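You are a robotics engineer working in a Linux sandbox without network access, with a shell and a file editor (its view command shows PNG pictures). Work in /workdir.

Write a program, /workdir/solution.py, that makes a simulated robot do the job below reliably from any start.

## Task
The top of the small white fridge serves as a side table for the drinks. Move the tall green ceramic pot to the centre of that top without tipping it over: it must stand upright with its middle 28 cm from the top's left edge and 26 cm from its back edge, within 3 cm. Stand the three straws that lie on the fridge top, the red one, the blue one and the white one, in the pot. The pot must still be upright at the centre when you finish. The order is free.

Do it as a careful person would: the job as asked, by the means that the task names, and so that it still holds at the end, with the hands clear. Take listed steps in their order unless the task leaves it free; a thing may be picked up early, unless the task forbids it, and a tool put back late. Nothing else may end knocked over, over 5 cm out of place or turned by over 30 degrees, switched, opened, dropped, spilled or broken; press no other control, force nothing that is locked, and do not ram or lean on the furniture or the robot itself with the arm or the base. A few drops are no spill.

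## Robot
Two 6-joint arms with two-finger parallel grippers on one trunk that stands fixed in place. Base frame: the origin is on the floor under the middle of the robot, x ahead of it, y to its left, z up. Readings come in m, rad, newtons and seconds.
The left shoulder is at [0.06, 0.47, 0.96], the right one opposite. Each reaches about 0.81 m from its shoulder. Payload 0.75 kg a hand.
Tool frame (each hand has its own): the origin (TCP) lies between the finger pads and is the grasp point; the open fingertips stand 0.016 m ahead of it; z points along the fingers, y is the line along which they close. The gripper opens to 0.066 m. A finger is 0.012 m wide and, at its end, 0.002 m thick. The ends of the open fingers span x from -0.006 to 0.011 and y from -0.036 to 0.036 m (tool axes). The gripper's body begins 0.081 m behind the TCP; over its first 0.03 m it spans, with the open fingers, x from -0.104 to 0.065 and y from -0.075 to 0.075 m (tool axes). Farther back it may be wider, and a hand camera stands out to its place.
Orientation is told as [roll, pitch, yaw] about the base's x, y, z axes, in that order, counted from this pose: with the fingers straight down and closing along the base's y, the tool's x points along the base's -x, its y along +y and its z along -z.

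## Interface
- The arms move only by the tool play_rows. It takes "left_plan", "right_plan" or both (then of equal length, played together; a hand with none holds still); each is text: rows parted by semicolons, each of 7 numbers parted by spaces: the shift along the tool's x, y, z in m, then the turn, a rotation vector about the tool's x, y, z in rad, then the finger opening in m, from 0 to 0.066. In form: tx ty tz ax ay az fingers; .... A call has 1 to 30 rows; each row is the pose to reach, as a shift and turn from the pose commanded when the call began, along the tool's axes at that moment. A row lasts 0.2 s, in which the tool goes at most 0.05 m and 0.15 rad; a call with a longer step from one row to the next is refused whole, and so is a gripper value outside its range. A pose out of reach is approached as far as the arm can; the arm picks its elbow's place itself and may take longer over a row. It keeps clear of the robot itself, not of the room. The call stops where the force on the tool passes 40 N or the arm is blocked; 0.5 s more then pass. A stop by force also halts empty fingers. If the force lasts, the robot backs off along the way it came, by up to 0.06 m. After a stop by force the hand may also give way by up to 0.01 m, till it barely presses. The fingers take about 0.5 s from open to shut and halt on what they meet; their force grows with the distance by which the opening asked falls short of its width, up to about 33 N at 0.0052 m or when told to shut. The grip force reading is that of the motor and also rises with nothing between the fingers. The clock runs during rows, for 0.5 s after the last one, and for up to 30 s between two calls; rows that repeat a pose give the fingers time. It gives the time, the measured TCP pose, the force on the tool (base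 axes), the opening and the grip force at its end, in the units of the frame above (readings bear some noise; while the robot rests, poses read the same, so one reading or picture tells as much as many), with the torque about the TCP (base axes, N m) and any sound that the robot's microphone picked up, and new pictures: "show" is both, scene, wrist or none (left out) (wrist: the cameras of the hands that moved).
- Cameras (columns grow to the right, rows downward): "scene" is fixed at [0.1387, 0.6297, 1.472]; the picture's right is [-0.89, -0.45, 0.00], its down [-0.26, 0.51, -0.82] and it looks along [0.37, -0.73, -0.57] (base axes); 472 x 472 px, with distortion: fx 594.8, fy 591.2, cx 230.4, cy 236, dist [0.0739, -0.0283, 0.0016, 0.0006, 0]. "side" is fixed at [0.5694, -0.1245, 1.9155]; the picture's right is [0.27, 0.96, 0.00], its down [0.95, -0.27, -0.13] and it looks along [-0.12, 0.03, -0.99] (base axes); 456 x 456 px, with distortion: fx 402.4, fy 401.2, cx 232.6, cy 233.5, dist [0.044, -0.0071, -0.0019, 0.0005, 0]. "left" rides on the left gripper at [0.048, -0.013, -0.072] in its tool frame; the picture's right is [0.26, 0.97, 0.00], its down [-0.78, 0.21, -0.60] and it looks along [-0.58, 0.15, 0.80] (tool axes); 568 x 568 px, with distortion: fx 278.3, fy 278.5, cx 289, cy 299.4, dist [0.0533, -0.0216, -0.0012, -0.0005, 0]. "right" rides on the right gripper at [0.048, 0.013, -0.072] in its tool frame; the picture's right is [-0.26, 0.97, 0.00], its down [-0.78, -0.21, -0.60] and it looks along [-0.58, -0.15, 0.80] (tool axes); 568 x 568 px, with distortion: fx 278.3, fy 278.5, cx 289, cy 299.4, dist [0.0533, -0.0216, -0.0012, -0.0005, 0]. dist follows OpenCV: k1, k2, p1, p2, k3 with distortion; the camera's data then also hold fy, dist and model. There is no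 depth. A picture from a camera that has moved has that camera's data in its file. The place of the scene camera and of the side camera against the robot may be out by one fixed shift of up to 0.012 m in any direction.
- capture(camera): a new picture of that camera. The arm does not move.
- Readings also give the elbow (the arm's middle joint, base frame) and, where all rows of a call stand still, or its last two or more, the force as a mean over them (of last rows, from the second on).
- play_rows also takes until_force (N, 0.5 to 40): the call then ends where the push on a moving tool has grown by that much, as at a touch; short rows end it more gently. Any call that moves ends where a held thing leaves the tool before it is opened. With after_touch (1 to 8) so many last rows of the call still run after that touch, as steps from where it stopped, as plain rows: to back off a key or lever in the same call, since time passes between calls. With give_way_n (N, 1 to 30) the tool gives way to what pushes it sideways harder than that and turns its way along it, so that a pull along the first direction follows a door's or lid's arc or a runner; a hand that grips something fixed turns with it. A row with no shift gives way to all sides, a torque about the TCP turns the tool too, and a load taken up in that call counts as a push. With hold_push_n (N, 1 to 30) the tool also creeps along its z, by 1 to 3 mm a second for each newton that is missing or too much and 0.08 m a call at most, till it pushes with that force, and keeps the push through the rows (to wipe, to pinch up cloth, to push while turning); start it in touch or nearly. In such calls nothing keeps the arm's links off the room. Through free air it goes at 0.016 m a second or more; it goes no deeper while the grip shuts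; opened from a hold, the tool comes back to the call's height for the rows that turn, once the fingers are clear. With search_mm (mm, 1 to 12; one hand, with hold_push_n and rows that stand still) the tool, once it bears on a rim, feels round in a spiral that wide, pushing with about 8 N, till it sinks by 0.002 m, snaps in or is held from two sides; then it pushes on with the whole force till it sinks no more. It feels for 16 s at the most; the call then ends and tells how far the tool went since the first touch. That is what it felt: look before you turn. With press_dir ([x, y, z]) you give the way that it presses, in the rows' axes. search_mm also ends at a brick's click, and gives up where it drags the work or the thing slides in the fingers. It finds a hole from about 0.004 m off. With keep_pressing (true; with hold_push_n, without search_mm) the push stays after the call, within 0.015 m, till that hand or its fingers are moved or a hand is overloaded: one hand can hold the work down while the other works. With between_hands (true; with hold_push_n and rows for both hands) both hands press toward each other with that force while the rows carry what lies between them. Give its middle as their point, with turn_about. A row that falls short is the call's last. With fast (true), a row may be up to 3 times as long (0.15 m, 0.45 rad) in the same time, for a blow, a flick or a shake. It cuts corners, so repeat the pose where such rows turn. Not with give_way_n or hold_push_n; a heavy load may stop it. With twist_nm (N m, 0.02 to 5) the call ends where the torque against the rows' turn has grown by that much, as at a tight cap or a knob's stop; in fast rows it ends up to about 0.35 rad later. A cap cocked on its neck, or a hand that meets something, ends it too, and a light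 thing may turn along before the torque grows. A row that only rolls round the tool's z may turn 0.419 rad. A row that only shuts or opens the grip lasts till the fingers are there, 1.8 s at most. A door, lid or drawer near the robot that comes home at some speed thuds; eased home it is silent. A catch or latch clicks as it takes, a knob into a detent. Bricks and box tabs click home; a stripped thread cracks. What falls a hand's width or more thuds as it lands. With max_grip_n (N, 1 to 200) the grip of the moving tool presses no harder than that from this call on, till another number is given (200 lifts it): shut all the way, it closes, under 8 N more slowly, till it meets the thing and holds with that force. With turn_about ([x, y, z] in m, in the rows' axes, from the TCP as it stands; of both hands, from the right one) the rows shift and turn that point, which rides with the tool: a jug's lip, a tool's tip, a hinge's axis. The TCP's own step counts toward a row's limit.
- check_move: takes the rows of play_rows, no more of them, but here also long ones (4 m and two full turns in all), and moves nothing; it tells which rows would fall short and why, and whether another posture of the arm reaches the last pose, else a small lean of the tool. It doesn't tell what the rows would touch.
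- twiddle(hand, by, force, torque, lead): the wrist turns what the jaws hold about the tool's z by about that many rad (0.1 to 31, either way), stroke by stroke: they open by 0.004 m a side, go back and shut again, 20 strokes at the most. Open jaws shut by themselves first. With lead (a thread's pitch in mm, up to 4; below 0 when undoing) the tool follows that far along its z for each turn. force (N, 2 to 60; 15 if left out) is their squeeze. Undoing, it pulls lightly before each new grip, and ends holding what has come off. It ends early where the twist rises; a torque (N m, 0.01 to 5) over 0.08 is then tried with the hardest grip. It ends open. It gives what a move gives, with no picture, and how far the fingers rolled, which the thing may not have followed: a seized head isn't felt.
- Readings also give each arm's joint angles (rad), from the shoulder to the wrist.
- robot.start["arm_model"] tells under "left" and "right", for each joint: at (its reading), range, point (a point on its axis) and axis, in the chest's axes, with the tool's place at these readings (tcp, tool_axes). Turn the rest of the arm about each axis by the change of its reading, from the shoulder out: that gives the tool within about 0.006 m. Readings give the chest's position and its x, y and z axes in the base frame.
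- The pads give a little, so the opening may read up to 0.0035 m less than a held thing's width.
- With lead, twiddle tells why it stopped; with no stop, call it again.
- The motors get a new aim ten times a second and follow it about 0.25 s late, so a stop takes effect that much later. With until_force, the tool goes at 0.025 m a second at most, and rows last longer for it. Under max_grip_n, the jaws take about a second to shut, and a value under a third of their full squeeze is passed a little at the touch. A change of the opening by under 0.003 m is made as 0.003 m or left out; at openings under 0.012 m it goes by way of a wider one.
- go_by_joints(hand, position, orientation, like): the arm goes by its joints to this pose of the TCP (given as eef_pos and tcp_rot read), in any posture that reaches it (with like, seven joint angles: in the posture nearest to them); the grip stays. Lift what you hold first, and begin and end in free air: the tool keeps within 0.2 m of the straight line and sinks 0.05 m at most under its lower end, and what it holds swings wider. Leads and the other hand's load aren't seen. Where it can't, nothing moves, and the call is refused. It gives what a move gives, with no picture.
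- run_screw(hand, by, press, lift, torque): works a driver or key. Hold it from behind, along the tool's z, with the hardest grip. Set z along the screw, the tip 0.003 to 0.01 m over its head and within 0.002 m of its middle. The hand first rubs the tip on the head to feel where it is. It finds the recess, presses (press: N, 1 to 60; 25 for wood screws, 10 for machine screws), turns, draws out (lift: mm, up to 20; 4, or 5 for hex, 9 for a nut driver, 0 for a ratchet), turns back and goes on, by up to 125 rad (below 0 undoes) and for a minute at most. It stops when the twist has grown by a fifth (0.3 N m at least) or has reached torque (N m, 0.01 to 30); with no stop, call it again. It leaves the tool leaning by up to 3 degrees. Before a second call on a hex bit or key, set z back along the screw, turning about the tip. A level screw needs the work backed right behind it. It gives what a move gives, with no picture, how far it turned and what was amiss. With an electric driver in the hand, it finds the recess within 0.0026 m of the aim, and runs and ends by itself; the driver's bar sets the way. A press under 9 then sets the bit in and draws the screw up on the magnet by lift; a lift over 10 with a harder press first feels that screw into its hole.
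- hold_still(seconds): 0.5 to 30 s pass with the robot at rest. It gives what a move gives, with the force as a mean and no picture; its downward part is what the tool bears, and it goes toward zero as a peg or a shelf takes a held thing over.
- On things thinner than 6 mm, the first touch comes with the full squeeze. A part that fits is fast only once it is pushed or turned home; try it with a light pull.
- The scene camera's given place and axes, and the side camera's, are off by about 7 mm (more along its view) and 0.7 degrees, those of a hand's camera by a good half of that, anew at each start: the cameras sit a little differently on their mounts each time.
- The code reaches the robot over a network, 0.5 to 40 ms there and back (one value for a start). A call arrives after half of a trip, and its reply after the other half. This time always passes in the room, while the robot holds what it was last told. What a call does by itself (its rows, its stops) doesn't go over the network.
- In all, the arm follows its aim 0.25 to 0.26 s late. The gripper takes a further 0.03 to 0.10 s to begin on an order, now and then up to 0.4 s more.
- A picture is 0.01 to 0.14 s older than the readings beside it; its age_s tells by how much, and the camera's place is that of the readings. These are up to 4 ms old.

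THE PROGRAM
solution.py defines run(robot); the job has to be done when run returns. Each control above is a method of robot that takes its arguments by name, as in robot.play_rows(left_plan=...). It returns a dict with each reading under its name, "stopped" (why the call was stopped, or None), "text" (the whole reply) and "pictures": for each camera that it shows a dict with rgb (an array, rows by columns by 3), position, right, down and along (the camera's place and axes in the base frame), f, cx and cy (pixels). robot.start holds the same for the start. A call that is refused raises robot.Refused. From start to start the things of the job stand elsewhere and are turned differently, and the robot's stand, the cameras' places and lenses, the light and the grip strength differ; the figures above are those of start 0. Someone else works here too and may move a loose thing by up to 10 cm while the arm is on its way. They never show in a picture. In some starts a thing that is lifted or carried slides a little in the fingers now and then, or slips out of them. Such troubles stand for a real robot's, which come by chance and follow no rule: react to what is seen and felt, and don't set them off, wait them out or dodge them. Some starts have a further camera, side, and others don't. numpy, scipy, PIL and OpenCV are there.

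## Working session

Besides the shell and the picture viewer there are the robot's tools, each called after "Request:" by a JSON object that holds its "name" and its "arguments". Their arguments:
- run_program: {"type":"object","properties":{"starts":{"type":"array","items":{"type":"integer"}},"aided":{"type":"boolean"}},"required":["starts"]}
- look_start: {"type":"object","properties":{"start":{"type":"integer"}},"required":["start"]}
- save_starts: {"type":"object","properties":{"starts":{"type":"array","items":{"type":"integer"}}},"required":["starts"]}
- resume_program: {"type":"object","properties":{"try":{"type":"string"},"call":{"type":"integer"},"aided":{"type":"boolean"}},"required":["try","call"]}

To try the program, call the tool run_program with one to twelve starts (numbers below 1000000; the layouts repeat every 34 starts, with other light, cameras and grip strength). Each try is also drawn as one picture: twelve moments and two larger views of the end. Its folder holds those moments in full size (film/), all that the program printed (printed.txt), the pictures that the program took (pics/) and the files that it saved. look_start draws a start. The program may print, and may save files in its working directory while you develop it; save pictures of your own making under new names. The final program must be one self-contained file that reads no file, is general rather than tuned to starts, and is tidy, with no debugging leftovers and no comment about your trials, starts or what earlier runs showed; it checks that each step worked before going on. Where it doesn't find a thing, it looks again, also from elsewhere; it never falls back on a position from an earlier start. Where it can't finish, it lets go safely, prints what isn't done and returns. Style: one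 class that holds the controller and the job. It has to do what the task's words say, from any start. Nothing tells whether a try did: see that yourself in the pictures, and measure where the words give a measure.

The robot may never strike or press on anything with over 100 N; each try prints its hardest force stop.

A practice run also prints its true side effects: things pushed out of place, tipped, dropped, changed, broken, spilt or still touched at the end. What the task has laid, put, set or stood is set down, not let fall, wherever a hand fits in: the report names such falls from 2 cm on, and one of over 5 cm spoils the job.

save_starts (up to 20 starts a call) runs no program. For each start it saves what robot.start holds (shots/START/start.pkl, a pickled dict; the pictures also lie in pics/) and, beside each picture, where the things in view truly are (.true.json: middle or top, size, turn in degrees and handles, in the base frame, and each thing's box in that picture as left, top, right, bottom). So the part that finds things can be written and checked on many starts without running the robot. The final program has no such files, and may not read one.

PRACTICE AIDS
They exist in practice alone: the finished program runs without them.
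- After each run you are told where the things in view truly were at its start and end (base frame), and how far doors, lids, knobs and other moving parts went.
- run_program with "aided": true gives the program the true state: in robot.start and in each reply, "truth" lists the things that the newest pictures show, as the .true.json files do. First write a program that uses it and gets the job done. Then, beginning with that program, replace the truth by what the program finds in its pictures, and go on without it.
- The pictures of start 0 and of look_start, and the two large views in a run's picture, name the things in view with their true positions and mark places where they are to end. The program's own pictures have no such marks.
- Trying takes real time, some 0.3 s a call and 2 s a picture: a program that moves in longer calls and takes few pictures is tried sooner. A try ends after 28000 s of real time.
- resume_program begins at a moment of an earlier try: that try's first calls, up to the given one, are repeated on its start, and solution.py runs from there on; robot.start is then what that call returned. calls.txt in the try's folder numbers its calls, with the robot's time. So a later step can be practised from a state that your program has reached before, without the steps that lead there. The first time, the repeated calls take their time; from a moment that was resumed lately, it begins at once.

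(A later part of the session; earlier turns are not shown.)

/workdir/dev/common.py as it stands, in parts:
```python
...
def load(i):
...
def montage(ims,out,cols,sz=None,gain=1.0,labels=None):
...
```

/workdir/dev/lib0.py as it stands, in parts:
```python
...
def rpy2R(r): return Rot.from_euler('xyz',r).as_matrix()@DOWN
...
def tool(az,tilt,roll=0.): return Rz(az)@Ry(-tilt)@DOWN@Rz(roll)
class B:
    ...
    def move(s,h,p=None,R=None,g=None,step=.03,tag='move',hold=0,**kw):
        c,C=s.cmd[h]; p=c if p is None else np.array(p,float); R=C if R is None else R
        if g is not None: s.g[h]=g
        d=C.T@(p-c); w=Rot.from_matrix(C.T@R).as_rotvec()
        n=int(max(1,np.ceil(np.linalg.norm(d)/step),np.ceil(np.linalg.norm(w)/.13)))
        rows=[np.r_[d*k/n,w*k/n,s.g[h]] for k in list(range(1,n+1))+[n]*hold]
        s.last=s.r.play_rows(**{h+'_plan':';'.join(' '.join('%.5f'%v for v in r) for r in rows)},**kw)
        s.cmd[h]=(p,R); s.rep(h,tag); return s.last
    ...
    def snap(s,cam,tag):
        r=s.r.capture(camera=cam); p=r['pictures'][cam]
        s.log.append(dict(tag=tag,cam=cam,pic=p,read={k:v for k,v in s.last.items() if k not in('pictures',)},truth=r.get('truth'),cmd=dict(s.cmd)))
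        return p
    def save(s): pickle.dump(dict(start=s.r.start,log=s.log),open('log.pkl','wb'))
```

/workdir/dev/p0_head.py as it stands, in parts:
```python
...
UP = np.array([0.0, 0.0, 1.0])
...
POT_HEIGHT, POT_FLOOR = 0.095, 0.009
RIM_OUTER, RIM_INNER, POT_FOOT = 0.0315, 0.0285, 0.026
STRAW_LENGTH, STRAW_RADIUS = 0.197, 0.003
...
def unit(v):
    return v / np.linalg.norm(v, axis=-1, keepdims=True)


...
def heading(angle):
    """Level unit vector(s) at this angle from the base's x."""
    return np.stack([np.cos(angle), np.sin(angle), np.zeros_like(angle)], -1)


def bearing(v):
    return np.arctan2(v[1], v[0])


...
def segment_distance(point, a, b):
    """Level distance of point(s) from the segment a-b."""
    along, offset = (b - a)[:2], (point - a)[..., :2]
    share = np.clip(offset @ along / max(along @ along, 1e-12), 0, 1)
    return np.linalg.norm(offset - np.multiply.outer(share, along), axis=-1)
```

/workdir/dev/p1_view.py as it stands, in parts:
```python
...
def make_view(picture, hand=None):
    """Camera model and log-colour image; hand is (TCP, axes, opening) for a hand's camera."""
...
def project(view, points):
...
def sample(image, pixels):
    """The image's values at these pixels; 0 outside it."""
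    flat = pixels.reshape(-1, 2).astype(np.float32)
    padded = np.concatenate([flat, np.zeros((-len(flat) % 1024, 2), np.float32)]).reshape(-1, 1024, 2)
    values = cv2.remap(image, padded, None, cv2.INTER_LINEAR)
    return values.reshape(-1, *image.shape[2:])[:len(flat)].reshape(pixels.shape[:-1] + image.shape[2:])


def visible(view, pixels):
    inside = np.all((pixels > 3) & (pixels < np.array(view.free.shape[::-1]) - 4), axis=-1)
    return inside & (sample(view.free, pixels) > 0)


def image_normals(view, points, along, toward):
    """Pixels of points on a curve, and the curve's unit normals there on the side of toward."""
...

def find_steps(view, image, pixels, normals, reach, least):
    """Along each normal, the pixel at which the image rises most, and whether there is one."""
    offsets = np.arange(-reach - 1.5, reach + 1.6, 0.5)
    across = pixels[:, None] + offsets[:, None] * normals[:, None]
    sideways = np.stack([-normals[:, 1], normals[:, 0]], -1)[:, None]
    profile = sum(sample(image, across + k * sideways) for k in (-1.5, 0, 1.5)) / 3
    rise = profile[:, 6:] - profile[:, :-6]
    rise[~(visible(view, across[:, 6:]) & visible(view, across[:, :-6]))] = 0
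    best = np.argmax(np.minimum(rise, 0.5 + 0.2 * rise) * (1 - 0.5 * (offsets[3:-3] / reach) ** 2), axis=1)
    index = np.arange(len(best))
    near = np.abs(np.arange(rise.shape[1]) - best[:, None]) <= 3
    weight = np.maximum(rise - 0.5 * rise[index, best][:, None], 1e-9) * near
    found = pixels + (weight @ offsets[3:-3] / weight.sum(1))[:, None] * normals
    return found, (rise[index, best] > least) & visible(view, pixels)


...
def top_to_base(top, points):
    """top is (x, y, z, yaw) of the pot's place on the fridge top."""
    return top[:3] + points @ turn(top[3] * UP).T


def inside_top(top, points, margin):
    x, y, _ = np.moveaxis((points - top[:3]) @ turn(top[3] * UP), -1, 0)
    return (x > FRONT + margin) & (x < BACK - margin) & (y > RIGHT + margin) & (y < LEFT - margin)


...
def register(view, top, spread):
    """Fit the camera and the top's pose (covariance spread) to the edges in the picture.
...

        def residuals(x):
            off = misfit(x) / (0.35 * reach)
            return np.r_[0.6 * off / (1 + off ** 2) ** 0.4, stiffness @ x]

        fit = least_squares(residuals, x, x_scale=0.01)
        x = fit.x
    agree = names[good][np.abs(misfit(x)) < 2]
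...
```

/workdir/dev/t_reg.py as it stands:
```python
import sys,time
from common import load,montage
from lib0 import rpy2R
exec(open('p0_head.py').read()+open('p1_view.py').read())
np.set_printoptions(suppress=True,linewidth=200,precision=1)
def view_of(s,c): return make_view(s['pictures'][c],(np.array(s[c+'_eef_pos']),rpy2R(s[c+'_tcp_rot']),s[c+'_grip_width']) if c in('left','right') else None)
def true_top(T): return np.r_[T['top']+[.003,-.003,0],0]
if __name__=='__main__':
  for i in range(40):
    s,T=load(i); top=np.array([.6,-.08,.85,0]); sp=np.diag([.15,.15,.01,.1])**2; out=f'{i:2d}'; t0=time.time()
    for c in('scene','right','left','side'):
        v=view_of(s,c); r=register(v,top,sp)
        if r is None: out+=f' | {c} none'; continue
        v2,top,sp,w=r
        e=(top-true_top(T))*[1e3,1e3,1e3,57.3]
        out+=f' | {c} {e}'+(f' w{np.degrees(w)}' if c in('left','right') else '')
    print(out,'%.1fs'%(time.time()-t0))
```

```bash
cd /workdir/dev; cat > p2_things.py <<'E'
# ---------------------------------------------------------------- the pot

def balanced(view, top):
    """Log colours relative to the white of the fridge top."""
    grid = np.linspace(-0.22, 0.22, 45)
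    pixels = project(view, top_to_base(top, np.stack(np.meshgrid(grid, grid, [0]), -1).reshape(-1, 3)))
    colours = sample(view.log, pixels[visible(view, pixels)])
    if len(colours) < 20:
        colours = view.log[view.free > 0]
    lit = colours[colours.sum(1) >= np.median(colours.sum(1))]
    return view.log - np.median(lit, axis=0).astype(np.float32)


def tint(colours, channel):
    """How far one channel stands out over the two others."""
    return colours[..., channel] - np.delete(colours, channel, axis=-1).max(-1)


def find_rim(view, top, near=None, within=0.05, height_spread=0.006):
    """Centre of the upright pot's rim, or None. Searches the whole top, or round near."""
    green = cv2.GaussianBlur(tint(balanced(view, top), 1), (0, 0), 1.0)
    dark_pot = view.grey - 1.5 * np.clip(green, 0, 0.4)
    if near is None:
        near, within = top[:3] + POT_HEIGHT * UP, 0.29
    grid = np.arange(-within, within + 1e-6, 0.004)
    centres = near + np.stack(np.meshgrid(grid, grid, [0]), -1).reshape(-1, 1, 3)
    ring = heading(np.linspace(0, 2 * np.pi, 16, endpoint=False))
    inner, outer = project(view, centres + 0.023 * ring), project(view, centres + 0.037 * ring)
    body = project(view, centres - np.linspace(0.02, 0.08, 4)[:, None] * UP)
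    seen = visible(view, inner) & visible(view, outer)
    rise = np.clip((sample(dark_pot, outer) - sample(dark_pot, inner)) / 0.5, -0.5, 1)
    edge = np.sum(rise * seen, 1) / np.maximum(seen.sum(1), 8)
    inside = np.concatenate([inner, body], 1)
    shown = visible(view, inside)
    colour = np.sum(np.clip(sample(green, inside) / 0.12, 0, 1) * shown, 1) / np.maximum(shown.sum(1), 8)
    best = np.argmax(edge + np.minimum(colour, 0.4) + 0.1 * seen.mean(1))
    if edge[best] < 0.6 or colour[best] < 0.15:
        return None

    rim = centres[best, 0]
    ring = heading(np.linspace(0, 2 * np.pi, 72, endpoint=False))
    # Where the outer wall faces the camera, the sharp edge is the rim's inner one.
    facing = np.sum(unit(view.position - rim - RIM_OUTER * ring) * ring, 1)
    circle = np.interp(facing, [-0.05, 0.25], [RIM_OUTER, RIM_INNER])[:, None] * ring
    per_metre = view.focal[0] / np.linalg.norm(rim - view.position)
    for reach in np.maximum(per_metre * np.array([0.008, 0.005, 0.003]), 2):
        pixels, normals = image_normals(view, rim + circle, np.cross(UP, ring), ring)
        found, good = find_steps(view, dark_pot, pixels, normals, reach, 0.12)
        if good.sum() < 24:
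            return None

        def misfit(centre):
            return np.sum((project(view, centre + circle[good]) - found[good]) * normals[good], 1) / per_metre

        rim = least_squares(lambda c: np.r_[misfit(c) / 0.003, (c[2] - near[2]) / height_spread], rim,
                            loss="soft_l1", f_scale=0.5, x_scale=0.01).x
    return rim if np.sum(np.abs(misfit(rim)) < 0.0025) >= max(24, 0.6 * good.sum()) else None


# ---------------------------------------------------------------- the straws

def straw_image(view, top, colour):
    """Channels: what marks a straw of this colour, and what speaks against it."""
    colours = balanced(view, top)
    red, blue = colours[..., 0] - colours[..., 1], colours[..., 2] - colours[..., 0]
    if colour == "white":
        return np.dstack([view.grey, np.maximum(red, blue)])
    return np.dstack([red if colour == "red" else blue, np.zeros_like(red)])


def bar_response(left, middle, right, colour):
    """How much three neighbouring samples of a straw_image look like a straw between two sides."""
    above = middle - np.maximum(left, right)
    if colour != "white":
        return np.clip(above[..., 0] / 0.25, 0, 1)
    below = np.minimum(left, right) - middle
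    ridge = np.maximum(above[..., 0], 0.6 * below[..., 0])
    return np.clip(ridge / 0.06, 0, 1) * np.clip(2 - above[..., 1] / 0.05, 0, 1)


def find_lying(view, top, colour, near=None, within=0.04, pot=None):
    """The two ends of the straw where it lies on the top, or None. near: its expected ends."""
    step, height = 0.0015, top[2] + STRAW_RADIUS
    if near is None:
        middle, half, angles = top[:3], (0.37, 0.37), np.radians(np.arange(0, 180, 2.0))
    else:
        middle, half = near.mean(0), (STRAW_LENGTH / 2 + 0.04 + within, within + 0.01)
        angles = bearing(near[1] - near[0]) + np.radians(np.arange(-16, 16.1, 1))
    size = np.hypot(*half) if near is not None else half[0]
    grid = np.arange(-size, size, step)
    places = np.stack(np.meshgrid(middle[0] + grid, middle[1] + grid, [height]), -1)[:, :, 0]
    pixels = project(view, places)
    seen = visible(view, pixels) & (sample(balanced(view, top).mean(2), pixels) > -1.6)
    if near is None:
        seen &= inside_top(top, places, 0.003)
    if pot is not None:
        foot = pot - POT_HEIGHT * UP
        behind = view.position + (pot - view.position) * (height - view.position[2]) / (pot[2] - view.position[2])
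        seen &= segment_distance(places, foot, behind) > 0.045
    plan = np.dstack([sample(straw_image(view, top, colour), pixels), seen.astype(np.float32)])

    along, across = np.meshgrid(np.arange(-half[0], half[0], step), np.arange(-half[1], half[1], step))
    length, gap = round(STRAW_LENGTH / step), 4
    best = (0, None)
    for angle in angles:
        axis, side = heading(angle)[:2], heading(angle + np.pi / 2)[:2]
        source = ((along[..., None] * axis + across[..., None] * side + size) / step).astype(np.float32)
        strip = cv2.blur(cv2.remap(plan, source, None, cv2.INTER_LINEAR), (9, 1))
        left, centre, right = np.roll(strip, gap, 0), strip, np.roll(strip, -gap, 0)
        shown = (np.minimum(left[..., 2], right[..., 2]) > 0.99).astype(np.float32)
        response = bar_response(left[..., :2], centre[..., :2], right[..., :2], colour) * shown
        gain = response - 0.35 * shown
        within_ends = ndimage.uniform_filter1d(gain, length, axis=1, mode="constant")
        beyond = ndimage.uniform_filter1d(response, length + 60, axis=1, mode="constant") * (1 + 60 / length) \
            - ndimage.uniform_filter1d(response, length, axis=1, mode="constant")
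        score = within_ends - beyond
        if near is not None:
            score -= 0.03 * (along ** 2 + across ** 2) / within ** 2
        spot = np.unravel_index(np.argmax(score), score.shape)
        if score[spot] > best[0]:
            centre = np.r_[middle[:2] + along[spot] * axis + across[spot] * side, height]
            best = (score[spot], centre + np.outer([-0.5, 0.5], STRAW_LENGTH * heading(angle)))
    view.score = best[0]
    return best[1] if best[0] > 0.15 else None


E
cat > t_find.py <<'E'
from t_reg import *
exec(open('p2_things.py').read())
if __name__=='__main__':
  for i in range(int(sys.argv[1]),int(sys.argv[2])):
    s,T=load(i); top=true_top(T); sp=np.eye(4)*1e-10; out=f'{i:2d}'; t0=time.time()
    for c in('scene','side','right','left'):
        v=view_of(s,c); r=register(v,top,sp)
        if r is None: continue
        v=r[0]; rim=find_rim(v,top)
        out+=f' |{c[:2]} '+('-' if rim is None else '%.0f,%.0f,%.0f'%tuple((rim-np.r_[T['cup'][:2],.945])*1e3))
        if c=='left': continue
        for col,p in zip(('red','blue','white'),T['straws']):
            e=find_lying(v,top,col,pot=np.r_[T['cup'][:2],.945])
            out+=f' {col[0]}%.2f'%v.score+('-' if e is None else '(%.0f,%.0f)'%tuple((e.mean(0)-p)[:2]*1e3))
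    print(out,'%.0fs'%(time.time()-t0),flush=True)
E
(python3 t_find.py 0 10 > a.txt & python3 t_find.py 10 20 > b.txt; wait); cat a.txt b.txt
```

```text
 0 |sc 10,-12,-12 r0.63(5,-2) b0.51(2,-1) w0.41(3,6) |si -7,9,-52 r0.62(0,-1) b0.62(-1,2) w0.61(-23,69) |ri - r0.40(6,-5) b0.62(-3,-1) w0.63(3,3) |le 13,1,-12 18s
 1 |sc 7,-14,-18 r0.64(3,1) b0.54(3,0) w0.45(-20,73) |si -2,-5,-41 r0.62(0,-1) b0.62(0,0) w0.60(-5,3) |ri -31,-42,-1 r0.64(8,-1) b0.62(2,0) w0.61(4,3) |le - 18s
 2 |sc -3,30,-75 r0.62(0,-1) b0.61(-1,0) w0.60(-18,66) |si 2,-16,-50 r0.62(0,1) b0.62(0,0) w0.63(-2,3) |ri - r0.62(0,1) b0.62(0,0) w0.62(4,4) 18s
 3 |sc 9,-29,-26 r0.47(5,-2) b0.31(2,-1) w0.32(-23,141) |si -26,-12,-92 r0.60(-3,1) b0.37(-1,2) w0.61(-20,69) |ri - r0.18(8,-8) b0.60(2,2) w0.64(4,3) 19s
 4 |sc -2,-24,-22 r0.62(-1,-1) b0.35(0,-1) w0.42(-17,142) |si -3,0,-84 r0.62(0,-1) b0.62(0,2) w0.62(-3,3) |ri - r0.00- b0.59(2,-1) w0.63(3,1) 19s
 5 |sc 15,-40,-30 r0.60(2,-2) b0.32(0,-1) w0.13- |si 3,-12,-43 r0.62(0,-2) b0.62(-1,0) w0.53(-0,1) |ri - r0.61(3,2) b0.61(2,2) w0.60(-17,67) 20s
 6 |sc 4,-17,-25 r0.63(0,1) b0.62(0,0) w0.55(-5,-2) |si -17,26,-69 r0.62(-1,1) b0.55(-3,3) w0.57(-5,-3) |ri - r0.61(3,-1) b0.61(2,3) w0.63(9,3) |le 11,-3,-4 21s
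 7 |sc 9,-11,-16 r0.62(2,1) b0.62(2,0) w0.59(4,-2) |si -26,2,-130 r0.33(-3,1) b0.02- w0.57(-20,69) |ri - r0.00- b0.60(-1,3) w0.61(4,3) 19s
 8 |sc 21,23,-46 r0.62(0,-2) b0.62(0,-1) w0.62(-17,66) |si -10,14,-52 r0.62(-1,2) b0.62(-1,2) w0.61(-14,138) |ri - r0.61(-1,1) b0.61(-3,2) w0.58(4,1) 22s
 9 |sc -14,-45,-50 r0.56(-1,-1) b0.25(0,0) w0.39(-17,142) |si 9,6,-47 r0.62(2,-1) b0.63(0,0) w0.61(-2,3) |ri - r0.00- b0.60(-6,-1) w0.62(3,3) 18s
10 |sc 13,-36,-39 r0.58(2,-1) b0.16(0,0) w0.44(-21,72) |si 5,-6,-46 r0.62(0,2) b0.62(0,0) w0.64(-0,3) |ri - r0.31(8,-2) b0.61(-1,-1) w0.63(4,3) 19s
11 |sc 3,-4,-7 r0.63(-1,1) b0.62(2,0) w0.51(4,-2) |si 3,5,-44 r0.62(2,-1) b0.63(0,2) w0.61(-2,4) |ri - r0.00- b0.61(2,3) w0.60(6,4) |le - 20s
12 |sc 3,-19,-21 r0.63(0,-1) b0.62(2,-1) w0.27(1,-3) |si -13,16,-61 r0.62(-1,1) b0.59(0,2) w0.61(-23,69) |ri - r0.08- b0.20(11,0) w0.61(4,6) |le 7,0,-8 19s
13 |sc -2,-17,-27 r0.62(0,1) b0.62(-1,0) w0.55(3,-2) |si 5,4,-63 r0.62(0,-1) b0.62(0,2) w0.60(-0,-3) |ri - r0.61(6,2) b0.61(5,2) w0.63(9,1) |le 17,0,-1 19s
14 |sc -7,-42,-43 r0.37(-1,-1) b0.04- w0.52(-18,72) |si -23,2,-134 r0.23(-1,1) b0.00- w0.61(-20,70) |ri - r0.61(-3,-4) b0.60(0,-1) w0.62(4,1) 19s
15 |sc 4,-35,-42 r0.41(0,1) b0.10- w0.58(-21,73) |si -27,-7,-134 r0.40(-1,1) b0.11- w0.59(-20,69) |ri - r0.59(0,-2) b0.61(2,2) w0.64(4,1) 20s
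16 |sc 2,-25,-30 r0.62(0,-1) b0.61(-1,0) w0.40(-3,-2) |si -12,-9,-84 r0.60(-1,-1) b0.48(-1,0) w0.34(-5,3) |ri - r0.00- b0.49(12,0) w0.64(6,3) 19s
17 |sc -15,-51,-50 r0.62(-1,-1) b0.36(-1,-1) w0.55(193,351) |si -3,22,-59 r0.63(0,2) b0.63(0,2) w0.58(-20,69) |ri - r0.63(-3,-5) b0.62(2,0) w0.63(3,1) |le 11,-2,-4 20s
18 |sc 14,-33,-37 r0.61(2,-1) b0.26(0,0) w0.30(-20,72) |si 1,-12,-29 r0.62(0,1) b0.62(0,-1) w0.59(1,-0) |ri - r0.61(2,-1) b0.61(-1,-3) w0.63(3,1) 21s
19 |sc 12,-22,-24 r0.62(2,-1) b0.57(5,-1) w0.24(7,-3) |si -7,-7,-55 r0.62(0,-2) b0.62(0,0) w0.64(-2,3) |ri - r0.61(3,1) b0.61(0,2) w0.61(3,3) 20s
```

```bash
cd /workdir/dev; cat > t_rim.py <<'E'
from t_find import *
import pickle
ims=[]
def draw(v,rgb,c):
    px=project(v,c); r=v.focal[0]*0.055/np.linalg.norm(c-v.position); k=200/r
    M=np.array([[k,0,200-px[0]*k],[0,k,200-px[1]*k]])
    im=cv2.warpAffine(rgb,M,(400,400),flags=cv2.INTER_CUBIC); im=np.clip((im/255.)**.6*290,0,255).astype(np.uint8)
    ring=heading(np.linspace(0,2*np.pi,24,endpoint=False))
    for rad,z,col in((RIM_OUTER,0,(255,0,255)),(RIM_INNER,0,(255,255,0)),(POT_FOOT,-.095,(0,255,255))):
        for u in project(v,c+rad*ring+z*UP): cv2.circle(im,tuple(((u-px)*k+200).astype(int)),1,col,-1)
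    return im
for i,c in [(0,'left'),(6,'left'),(12,'left'),(13,'left'),(17,'left'),(29,'left'),(0,'scene')]:
    s,T=load(i); top=true_top(T); v=register(view_of(s,c),top,np.eye(4)*1e-10)[0]
    ims.append(draw(v,s['pictures'][c]['rgb'],np.r_[T['cup'][:2],.945]))
e=pickle.load(open('../runs/003_start4/log.pkl','rb'))['log'][-1]; r=e['read']
v=make_view(e['pic'],(np.array(r['left_eef_pos']),rpy2R(r['left_tcp_rot']),.066)); v=register(v,np.array([.603,-.063,.85,0]),np.eye(4)*1e-10)[0]
ims.append(draw(v,e['pic']['rgb'],np.array([.444,.138,.945])))
montage(ims,'o.png',4)
E
python3 t_rim.py
```

```text
(no output)
```

View /workdir/dev/o.png

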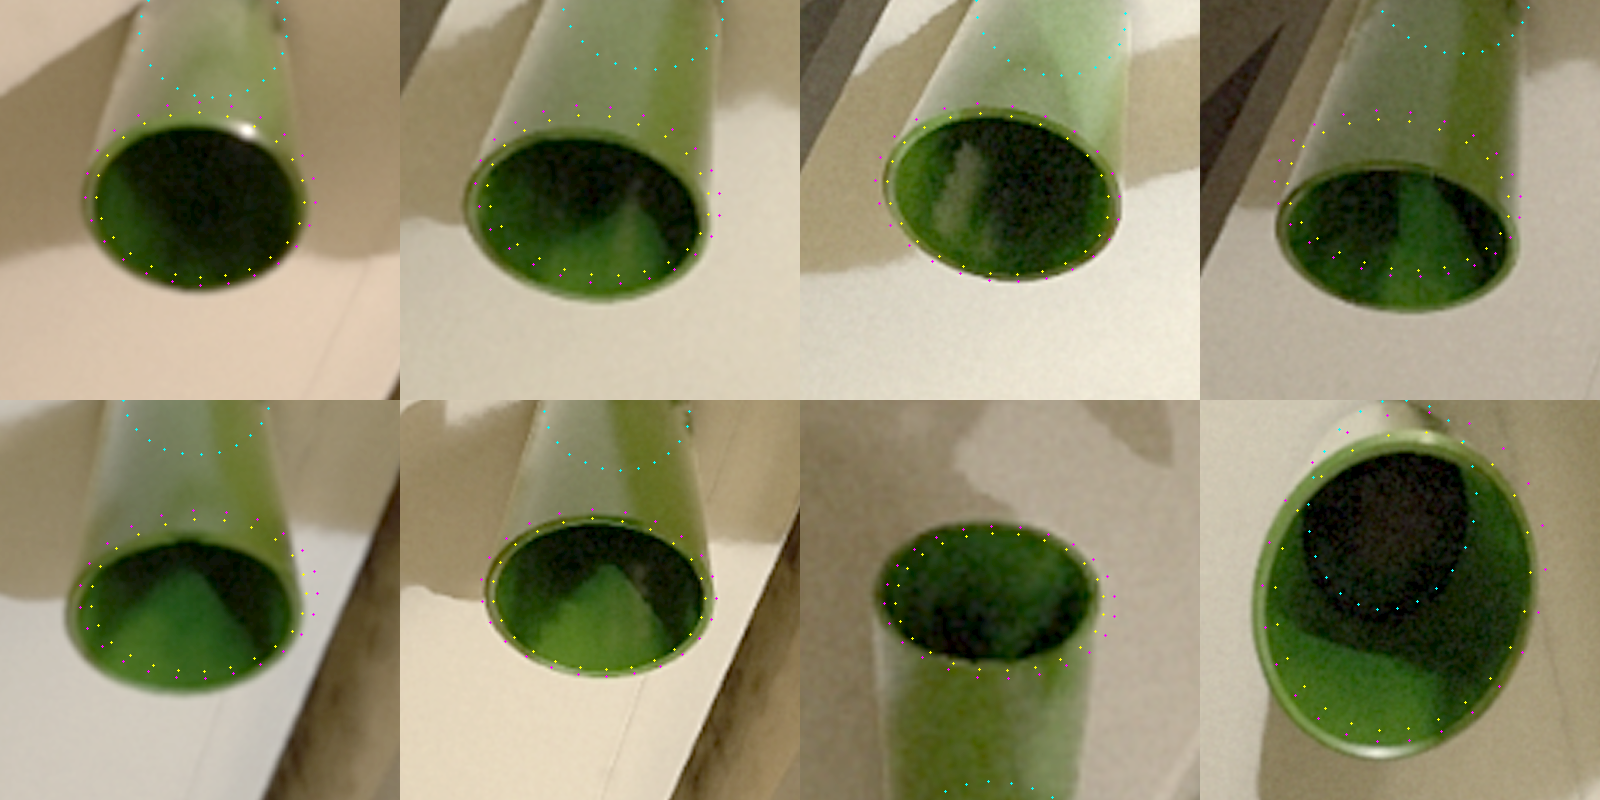

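```bash
cd /workdir/dev; python3 - <<'E'
s=open('p1_view.py').read()
s=s.replace("""    rise = profile[:, 6:] - profile[:, :-6]
""","""    profile = np.exp(profile - profile.max(1, keepdims=True))
    rise = profile[:, 6:] - profile[:, :-6]
""")
s=s.replace("np.argmax(np.minimum(rise, 0.5 + 0.2 * rise) * (1","np.argmax(rise * (1")
s=s.replace('''def find_steps(view, image, pixels, normals, reach, least):
    """Along each normal, the pixel at which the image rises most, and whether there is one."""''','''def softened(misfit):
    """Residuals (in units of their expected size) in which outliers count little."""
    return misfit / (1 + misfit ** 2) ** 0.4


def find_steps(view, image, pixels, normals, reach, least):
    """Along each normal, the pixel at which the log image rises most, and whether there is one."""''')
s=s.replace("""        def residuals(x):
            off = misfit(x) / (0.35 * reach)
            return np.r_[0.6 * off / (1 + off ** 2) ** 0.4, stiffness @ x]

        fit = least_squares(residuals, x, x_scale=0.01)
""","""        fit = least_squares(lambda x: np.r_[0.6 * softened(misfit(x) / (0.35 * reach)), stiffness @ x],
                            x, x_scale=0.01)
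""")
open('p1_view.py','w').write(s)
s=open('p2_things.py').read()
s=s.replace("""        rim = least_squares(lambda c: np.r_[misfit(c) / 0.003, (c[2] - near[2]) / height_spread], rim,
                            loss="soft_l1", f_scale=0.5, x_scale=0.01).x
""","""        scale = 0.5 * reach / per_metre
        rim = least_squares(lambda c: np.r_[0.25 * softened(misfit(c) / scale), (c[2] - near[2]) / height_spread],
                            rim, x_scale=0.01).x
""")
s=s.replace("reach, 0.12)","reach, 0.08)")
s=s.replace("np.clip(above[..., 0] / 0.25, 0, 1)","np.clip(above[..., 0] / 0.13, 0, 1)")
s=s.replace("* np.clip(2 - above[..., 1] / 0.05, 0, 1)","* np.clip(2 - middle[..., 1] / 0.04, 0, 1)")
s=s.replace("return np.dstack([view.grey, np.maximum(red, blue)])","""coloured = cv2.GaussianBlur(np.maximum(red, blue), (0, 0), 1.2)
        coloured -= cv2.medianBlur(np.clip(coloured * 250 + 100, 0, 255).astype(np.uint8), 31) / 250 - 0.4
        return np.dstack([view.grey, cv2.dilate(coloured, np.ones((5, 5), np.uint8))])""")
open('p2_things.py','w').write(s)
E
sed -i 's/RIM_OUTER, RIM_INNER, POT_FOOT = .*/RIM_OUTER, RIM_INNER, POT_FOOT = 0.031, 0.028, 0.026/' p0_head.py
cat > t_rim2.py <<'E'
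from t_find import *
E={}
for i in range(40):
    s,T=load(i); top=true_top(T); sp=np.eye(4)*1e-10
    for c in('scene','side','left'):
        v=view_of(s,c); r=register(v,top,sp)
        if r is None: continue
        v=r[0]; rim=find_rim(v,top)
        if rim is None: print(i,c,'none',end='; '); continue
        e=(rim-np.r_[T['cup'][:2],.945])*1e3; E.setdefault(c,[]).append(e)
        if np.abs(e).max()>9: print(i,c,e,end='; ')
for c,e in E.items(): print('\n',c,len(e),np.median(e,0),np.std(e,0))
E
python3 t_rim2.py
```

```text
1 left none; 11 left none; 20 left none; 21 left none; 35 left none; 37 left none; 
 scene 40 [ 1.1 -1.   0.3] [1.3 2.3 0.3]

 side 40 [ 0.4 -1.6  0.3] [0.9 1.2 0.3]

 left 10 [-1.1 -0.3  0.9] [2.9 1.5 1.5]
```

```bash
cd /workdir/dev; sed -i "s/        out+=f' |{c\[:2\]} '+.*/        out+=f' |{c[:2]}'/" t_find.py; (python3 t_find.py 0 10 > a.txt & python3 t_find.py 10 20 > b.txt; wait); cat a.txt b.txt
```

```text
 0 |sc r0.63(-3,1) b0.61(5,-3) w0.43(3,4) |si r0.61(0,2) b0.62(-1,0) w0.60(1,-5) |ri r0.43(8,-6) b0.62(2,0) w0.63(3,1) |le 19s
 1 |sc r0.64(3,1) b0.57(8,-1) w0.34(9,-3) |si r0.62(0,2) b0.62(0,-1) w0.60(-3,1) |ri r0.64(5,-4) b0.62(-1,-3) w0.61(3,1) |le 22s
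 2 |sc r0.62(0,-2) b0.62(0,-1) w0.53(4,-3) |si r0.61(2,-2) b0.62(0,2) w0.63(-0,1) |ri r0.62(-1,-4) b0.61(-1,-1) w0.62(4,3) 19s
 3 |sc r0.49(8,-4) b0.59(2,-1) w0.09- |si r0.62(-1,1) b0.62(-1,0) w0.27(3,-5) |ri r0.19(10,-8) b0.59(2,-3) w0.64(6,3) 20s
 4 |sc r0.62(2,1) b0.62(0,-1) w0.17(-8,-5) |si r0.62(2,-2) b0.61(0,-1) w0.63(-3,3) |ri r0.00- b0.57(-1,2) w0.63(3,1) 18s
 5 |sc r0.63(0,-2) b0.58(-1,-1) w0.12- |si r0.61(-1,1) b0.62(-1,2) w0.54(-0,-0) |ri r0.58(-3,-1) b0.59(3,0) w0.60(-0,-0) 19s
 6 |sc r0.62(0,1) b0.63(2,-1) w0.55(-5,-3) |si r0.62(0,-1) b0.62(-1,2) w0.56(-6,-5) |ri r0.61(-4,-4) b0.62(0,2) w0.63(6,1) |le 18s
 7 |sc r0.61(0,1) b0.62(2,0) w0.57(4,-3) |si r0.59(0,1) b0.28(-1,0) w0.18(3,-3) |ri r0.00- b0.60(-1,3) w0.62(4,3) 18s
 8 |sc r0.61(3,1) b0.61(3,2) w0.50(6,-3) |si r0.61(-1,2) b0.62(0,0) w0.59(6,-5) |ri r0.60(0,-4) b0.61(5,-3) w0.59(4,1) 17s
 9 |sc r0.63(0,-1) b0.61(0,-1) w0.07- |si r0.61(5,-2) b0.62(3,-1) w0.61(-2,3) |ri r0.00- b0.59(-1,2) w0.63(4,3) 20s
10 |sc r0.62(0,-1) b0.59(2,-1) w0.06- |si r0.62(2,-2) b0.61(2,-1) w0.64(1,3) |ri r0.34(11,-5) b0.60(0,0) w0.63(4,1) 20s
11 |sc r0.62(-1,1) b0.62(5,-3) w0.53(4,-2) |si r0.60(0,2) b0.62(0,0) w0.62(-2,3) |ri r0.00- b0.61(-3,-1) w0.60(4,3) |le 20s
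12 |sc r0.63(-3,1) b0.63(-1,0) w0.28(-2,-3) |si r0.62(0,-1) b0.62(0,2) w0.59(1,-5) |ri r0.09- b0.23(12,0) w0.61(4,4) |le 19s
13 |sc r0.61(2,1) b0.62(0,0) w0.55(1,-2) |si r0.61(2,2) b0.61(0,-1) w0.60(-0,-5) |ri r0.61(8,2) b0.60(5,2) w0.63(9,1) |le 19s
14 |sc r0.62(0,-1) b0.39(-1,-1) w0.24(251,257) |si r0.60(0,-1) b0.29(2,2) w0.02- |ri r0.62(-4,-5) b0.59(3,-3) w0.62(3,1) 19s
15 |sc r0.62(2,1) b0.43(0,0) w0.17(-25,1) |si r0.62(-1,-1) b0.43(-1,0) w0.20(-0,3) |ri r0.57(-1,-2) b0.60(0,2) w0.62(4,1) 18s
16 |sc r0.62(0,1) b0.62(0,0) w0.41(-3,-3) |si r0.62(-1,-2) b0.62(0,0) w0.37(-5,1) |ri r0.00- b0.50(12,-1) w0.64(6,3) 21s
17 |sc r0.62(-1,-1) b0.62(0,-1) w0.27(194,351) |si r0.62(2,-1) b0.63(0,0) w0.57(6,-5) |ri r0.59(-1,-1) b0.60(2,-1) w0.63(6,1) |le 22s
18 |sc r0.62(2,-1) b0.62(2,-1) w0.12- |si r0.61(0,1) b0.62(0,-3) w0.59(3,-0) |ri r0.58(-6,-5) b0.61(3,-4) w0.64(1,1) 20s
19 |sc r0.62(3,-2) b0.63(3,-1) w0.21(9,-3) |si r0.60(-3,1) b0.61(0,2) w0.63(-2,1) |ri r0.61(-3,-5) b0.59(0,0) w0.61(1,1) 16s
```

```bash
cd /workdir; cat > dev/e2.py <<'E'
def lookat(h,eye,target):
    d=np.array(target)-eye; az=np.arctan2(d[1],d[0]); el=np.arctan2(np.hypot(d[0],d[1]),-d[2])
    R=tool(az,el-np.radians(36))
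    return np.array(eye)-R@np.array([.048,-.013 if h=='left' else .013,-.072]),R
def run(robot):
    b=B(robot); D=np.radians; trace=[]
    def rep(h,tag):
        trace.append((tag,h,b.cmd[h],{k:v for k,v in b.last.items() if k not in('pictures','text','truth')}))
    b.rep=rep
    b.move('left',[.30,.35,1.12],tool(0,0))
    b.move('right',[.40,-.15,1.15],tool(D(20),D(-10))); b.snap('right','over')
    b.move('right',[.48,-.22,1.05],tool(0,0,D(90)))
    b.move('right',[.52,-.22,.98],tool(0,0,D(180)) ,g=.066); b.snap('right','mid')
    b.move('right',[.52,-.22,.90],g=.028,hold=2); b.snap('right','low')
    for z in np.arange(.88,.838,-.004):
        b.move('right',[.52,-.22,z],tag='touch')
        L=b.last; print('z %.3f'%z,L['right_eef_pos'],L['right_tcp_rot'],L['right_force'])
        if L['right_eef_pos'][2]-z>.02: break
    b.snap('right','touch')
    b.move('right',[.52,-.22,z+.008],tag='ease')
    b.move('right',g=0,max_grip_n=12,tag='close'); L=b.last; print('closed',L['right_eef_pos'],L['right_grip_width'],L['right_grasp_force']); b.snap('right','closed')
    b.move('right',[.52,-.22,1.0]); L=b.last; print('up',L['right_eef_pos'],L['right_grip_width'],L['right_grasp_force']); b.snap('right','up')
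    b.move('right',[.50,-.20,1.10],tool(D(32),0,D(90)))
    b.move('right',[.54,-.16,1.14],tool(D(55),D(45),D(45)))
    b.move('right',[.6,-.06,1.13],tool(D(57),D(88),0)); L=b.last; print('over',L['right_eef_pos'],L['right_grip_width'],L['right_joint angles']); b.snap('right','place'); b.snap('scene','place')
    for az in(-80,-45,-15):
        eye=np.array([.6,-.06,1.14])-.3*np.array([np.cos(D(az)),np.sin(D(az)),0])
        b.move('left',*lookat('left',eye,[.6,-.06,1.01])); b.snap('left','obs%d'%az); print(b.last['stopped'],b.last['left_joint angles'])
    b.move('left',[.30,.35,1.15],tool(0,0))
    for d in [(0,0,-.03),(0,0,-.003),(0,0,-.003),(0,0,.005),(0,0,.01),(0,0,.01),(0,0,.003),(.003,0,0),(.003,0,0),(.01,0,0),(-.003,0,0),(-.003,0,0),(-.01,0,0),(0,.003,0),(0,.003,0),(0,-.003,0),(0,-.003,0)]:
        b.move('right',b.cmd['right'][0]+d,tag='small')
    b.move('right',[.54,-.16,1.14],tool(D(55),D(45),D(45)))
    b.move('right',[.50,-.20,1.10],tool(D(32),0,D(90)))
    b.move('right',[.52,-.22,.98],tool(0,0,D(180)))
    b.move('right',[.52,-.22,.865]); b.move('right',g=.03); b.move('right',[.52,-.22,1.0])
    b.save(); pickle.dump(trace,open('trace.pkl','wb'))
E
sed -i 's/tool(0,0,D(90))/tool(0,0,D(-90))/; s/D(180)/D(-179.9)/g; s/tool(D(32),0,D(90))/tool(D(32),0,D(-90))/; s/D(45),D(45))/D(45),D(-45))/' dev/e2.py; cat dev/lib0.py dev/e2.py > solution.py
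```

```text
(no output)
```

Request:
{"name": "run_program", "arguments": {"starts": [4,9]}}

```text
start 4: the program ran to its end; ended at 63 s after 59 calls; force stops 1, the hardest at 47 N; side effects: none; picture: runs/004_start4/film.png
truly, at the start (base frame, m): straw cup middle [0.444, 0.138, 0.898], turned 138.0 degrees; fridge top top [0.6, -0.06, 0.85], turned -90.0 degrees; straw middle [0.578, -0.15, 0.853], turned -90.0 degrees; straw cup top [0.444, 0.138, 0.859], turned 138.0 degrees; straw middle [0.578, -0.22, 0.853], turned -90.0 degrees; straw middle [0.598, -0.29, 0.853], turned -90.0 degrees; sponge middle [0.402, 0.571, 0.926]; dish brush middle [0.38, 0.41, 0.93], turned -85.0 degrees; dish cloth middle [0.572, 0.438, 0.911], its own corners [[0.445, 0.556, 0.913], [0.452, 0.319, 0.911], [0.692, 0.325, 0.911], [0.684, 0.562, 0.911]], 100% lying open
truly, at the end (base frame, m): straw cup middle [0.444, 0.138, 0.898], turned 138.0 degrees; fridge top top [0.6, -0.06, 0.85], turned -90.0 degrees; straw middle [0.578, -0.149, 0.853], turned -89.0 degrees; straw cup top [0.444, 0.138, 0.859], turned 138.0 degrees; straw middle [0.593, -0.19, 0.853], turned 110.0 degrees; straw middle [0.598, -0.29, 0.853], turned -90.0 degrees; dish brush middle [0.38, 0.41, 0.93], turned -85.0 degrees; dish cloth middle [0.572, 0.438, 0.911], its own corners [[0.445, 0.556, 0.913], [0.452, 0.319, 0.911], [0.692, 0.325, 0.911], [0.684, 0.562, 0.911]], 100% lying open
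truly, parts that move: spray bottle trigger turns from 0 (shut) to 20 (open) degrees: -0 at the start, -0 to -0 on the way, -0 at the end
z 0.880 [0.5155, -0.24, 0.87] [-0.018, 0.044, 3.068] [3.8, 1.5, 6.2]
z 0.876 [0.5155, -0.2397, 0.8671] [-0.019, 0.045, 3.068] [0.0, -0.7, 13.0]
z 0.872 [0.516, -0.2396, 0.867] [-0.019, 0.049, 3.068] [-0.1, -0.1, 13.1]
z 0.868 [0.5168, -0.2394, 0.8665] [-0.021, 0.052, 3.07] [2.1, 0.3, 22.5]
z 0.864 [0.5169, -0.2394, 0.8664] [-0.025, 0.056, 3.07] [-0.6, 0.4, 23.7]
z 0.860 [0.5171, -0.2393, 0.8663] [-0.025, 0.057, 3.072] [-5.6, -1.2, 28.1]
z 0.856 [0.5173, -0.2393, 0.8661] [-0.026, 0.061, 3.073] [-3.5, -1.0, 32.3]
z 0.852 [0.5174, -0.2392, 0.866] [-0.028, 0.063, 3.077] [-8.2, -2.0, 38.1]
z 0.848 [0.5166, -0.2401, 0.8669] [-0.028, 0.059, 3.082] [-2.1, -1.3, 2.6]
z 0.844 [0.5186, -0.2389, 0.8671] [-0.035, 0.068, 3.081] [0.6, 0.1, 2.8]
closed [0.5164, -0.2404, 0.8676] 0.0 18.0
up [0.5078, -0.243, 1.0] 0.0 17.7
over [0.5843, -0.0934, 1.163] 0.0 [0.489, 0.375, 0.0, 1.393, 1.997, 0.497, -2.094]
None [0.414, 0.785, 0.0, 0.26, 0.394, 1.766, -0.756]
None [0.78, 0.269, 0.0, 1.197, -0.047, 1.211, 0.07]
None [1.11, 0.609, 0.0, 0.621, -0.419, 1.614, 0.833]

start 9: the program ran to its end; ended at 64 s after 59 calls; force stops 2, the hardest at 48 N; side effects: none; picture: runs/004_start9/film.png
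truly, at the start (base frame, m): straw cup middle [0.431, 0.142, 0.898], turned 172.0 degrees; fridge top top [0.6, -0.06, 0.85], turned -90.0 degrees; straw middle [0.578, -0.15, 0.853], turned -90.0 degrees; straw cup top [0.431, 0.142, 0.859], turned 172.0 degrees; straw middle [0.578, -0.22, 0.853], turned -90.0 degrees; straw middle [0.598, -0.29, 0.853], turned -90.0 degrees; sponge middle [0.402, 0.571, 0.926]; dish brush middle [0.38, 0.41, 0.93], turned -85.0 degrees; dish cloth middle [0.572, 0.438, 0.911], its own corners [[0.445, 0.556, 0.913], [0.452, 0.319, 0.911], [0.692, 0.325, 0.911], [0.684, 0.562, 0.911]], 100% lying open
truly, at the end (base frame, m): straw cup middle [0.431, 0.142, 0.898], turned 172.0 degrees; fridge top top [0.6, -0.06, 0.85], turned -90.0 degrees; straw middle [0.578, -0.15, 0.853], turned -90.0 degrees; straw cup top [0.431, 0.142, 0.859], turned 172.0 degrees; straw middle [0.578, -0.219, 0.853], turned -90.0 degrees; straw middle [0.598, -0.29, 0.853], turned -90.0 degrees; dish brush middle [0.38, 0.41, 0.93], turned -85.0 degrees; sponge middle [0.402, 0.571, 0.926]; dish cloth middle [0.572, 0.438, 0.911], its own corners [[0.445, 0.556, 0.913], [0.452, 0.319, 0.911], [0.692, 0.325, 0.911], [0.684, 0.562, 0.911]], 100% lying open
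truly, parts that move: spray bottle trigger turns from 0 (shut) to 20 (open) degrees: -0 at the start, -0 to -0 on the way, -0 at the end
z 0.880 [0.5298, -0.2365, 0.875] [-0.045, 0.079, 3.055] [2.0, 1.3, 6.0]
z 0.876 [0.5298, -0.2366, 0.8705] [-0.045, 0.079, 3.055] [1.6, 1.7, 6.1]
z 0.872 [0.53, -0.2364, 0.8673] [-0.045, 0.079, 3.055] [1.6, 2.1, 5.0]
z 0.868 [0.5302, -0.2362, 0.8666] [-0.047, 0.08, 3.054] [2.8, 2.0, 13.5]
z 0.864 [0.5303, -0.2361, 0.8665] [-0.047, 0.08, 3.054] [-4.8, -0.7, 16.2]
z 0.860 [0.5306, -0.2359, 0.8663] [-0.049, 0.082, 3.051] [-6.0, -2.5, 21.7]
z 0.856 [0.5307, -0.2357, 0.8663] [-0.05, 0.082, 3.051] [-7.9, -2.7, 24.3]
z 0.852 [0.5308, -0.2356, 0.8661] [-0.05, 0.084, 3.051] [-6.0, -2.5, 30.4]
z 0.848 [0.531, -0.2354, 0.866] [-0.052, 0.086, 3.051] [-6.5, -1.8, 36.1]
z 0.844 [0.5309, -0.2356, 0.867] [-0.053, 0.084, 3.047] [-7.3, -3.3, 0.9]
closed [0.5292, -0.2364, 0.8675] 0.0 0.0
up [0.5176, -0.2419, 1.0039] 0.0 0.0
over [0.5957, -0.098, 1.1717] 0.0 [0.48, 0.394, 0.0, 1.358, 2.063, 0.49, -2.143]
None [0.414, 0.78, 0.0, 0.283, 0.386, 1.749, -0.759]
None [0.782, 0.281, 0.0, 1.183, -0.051, 1.218, 0.075]
None [1.105, 0.614, 0.0, 0.62, -0.412, 1.607, 0.824]
```

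```bash
cd /workdir/dev; cat > tr.py <<'E'
from kin import *
import sys
np.set_printoptions(suppress=True,linewidth=200,precision=1)
d=sys.argv[1]
D=pickle.load(open(d+'/log.pkl','rb')); T=pickle.load(open(d+'/trace.pkl','rb'))
for tag,h,(c,C),r in T[:int(sys.argv[2])]:
    m=D['start']['arm_model'][h]; q=np.array(r[h+'_joint angles'])[J]
    print(tag,h[0],r['t'],np.round(c,3).tolist(),'dp',(r[h+'_eef_pos']-c)*1e3,'dr',np.degrees(Rot.from_matrix(rpy2R(r[h+'_tcp_rot'])@C.T).as_rotvec()),np.round(q,2).tolist(),r['stopped'] or '')
E
python3 tr.py ../runs/004_start9 7; python3 - <<'E'
import pickle
D=pickle.load(open('../runs/004_start9/log.pkl','rb'))
for e in D['log'][:2]: print([l for l in e['read']['text'].split('\n') if not l.startswith(('left','chest'))])
E
```

```text
move l 3.0 [0.3, 0.35, 1.12] dp [-3.3  1.2 -3. ] dr [ 0.4 -0.2  0.1] [0.47, -0.3, 1.69, -0.01, 1.75, 0.47] 
move r 4.9 [0.4, -0.15, 1.15] dp [ -2.3 -15.9 -22.1] dr [ 1.7 -3.6 -4.5] [0.71, 0.56, 0.52, 0.06, 2.16, 0.47] stopped in row 5 (right hand): the force on the tool passed its limit at 40 N (the readings are from after the stop); the commanded pose is now the measured one
move r 7.5 [0.48, -0.22, 1.05] dp [ -1.4 -18.5 -27.7] dr [ 1.  -2.2 -4.7] [0.51, 0.39, 1.15, -0.0, 1.56, -0.98] 
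move r 10.6 [0.52, -0.22, 0.98] dp [ -1.6 -20.8 -10.1] dr [ 2.  -3.8 -4.8] [0.46, 0.51, 1.14, -0.0, 1.42, -2.59] 
move r 12.2 [0.52, -0.22, 0.9] dp [  7.5 -17.3  -5.6] dr [ 2.4 -4.7 -4.8] [0.46, 0.59, 1.27, -0.0, 1.2, -2.59] 
touch r 13.1 [0.52, -0.22, 0.88] dp [  9.8 -16.5  -5. ] dr [ 2.4 -4.6 -4.8] [0.46, 0.62, 1.28, -0.0, 1.15, -2.59] 
touch r 13.8 [0.52, -0.22, 0.876] dp [  9.8 -16.6  -5.5] dr [ 2.4 -4.6 -4.8] [0.46, 0.62, 1.29, -0.0, 1.14, -2.59] 
['t: 4.9', 'right_eef_pos: [0.3977, -0.1659, 1.1279]', 'right_tcp_rot: [0.009, 0.105, 0.272]', 'right_force: [12.5, 11.3, 10.8]', 'right_moment: [-0.19, 0.06, -0.06]', 'right_grip_width: 0.0661', 'right_grasp_force: 0.0', 'right_joint angles: [0.71, 0.555, 0.0, 0.518, 0.065, 2.157, 0.471]', 'right_elbow: [0.2181, -0.3339, 1.1839]', 'right hand out of reach, approached as far as the arm can: row 5 (row 5: joint 5 at its end (1 is at the shoulder); short by 0.031 m and 0.087 rad)', "right joints allow a turn about the tool's z of: [2.443, -3.491]", 'stops so far: 1, the hardest at 40 N', 'stopped in row 5 (right hand): the force on the tool passed its limit at 40 N (the readings are from after the stop); the commanded pose is now the measured one']
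['t: 10.6', 'right_eef_pos: [0.5184, -0.2408, 0.9699]', 'right_tcp_rot: [-0.037, 0.064, 3.054]', 'right_force: [-17.8, -8.9, -3.4]', 'right_moment: [-0.06, 0.26, -0.03]', 'right_grip_width: 0.0661', 'right_grasp_force: 0.0', 'right_joint angles: [0.464, 0.511, 0.0, 1.138, -0.002, 1.417, -2.592]', 'right_elbow: [0.2381, -0.3809, 1.1919]', "right joints allow a turn about the tool's z of: [5.585, -0.349]", 'stops so far: 1, the hardest at 40 N']
```

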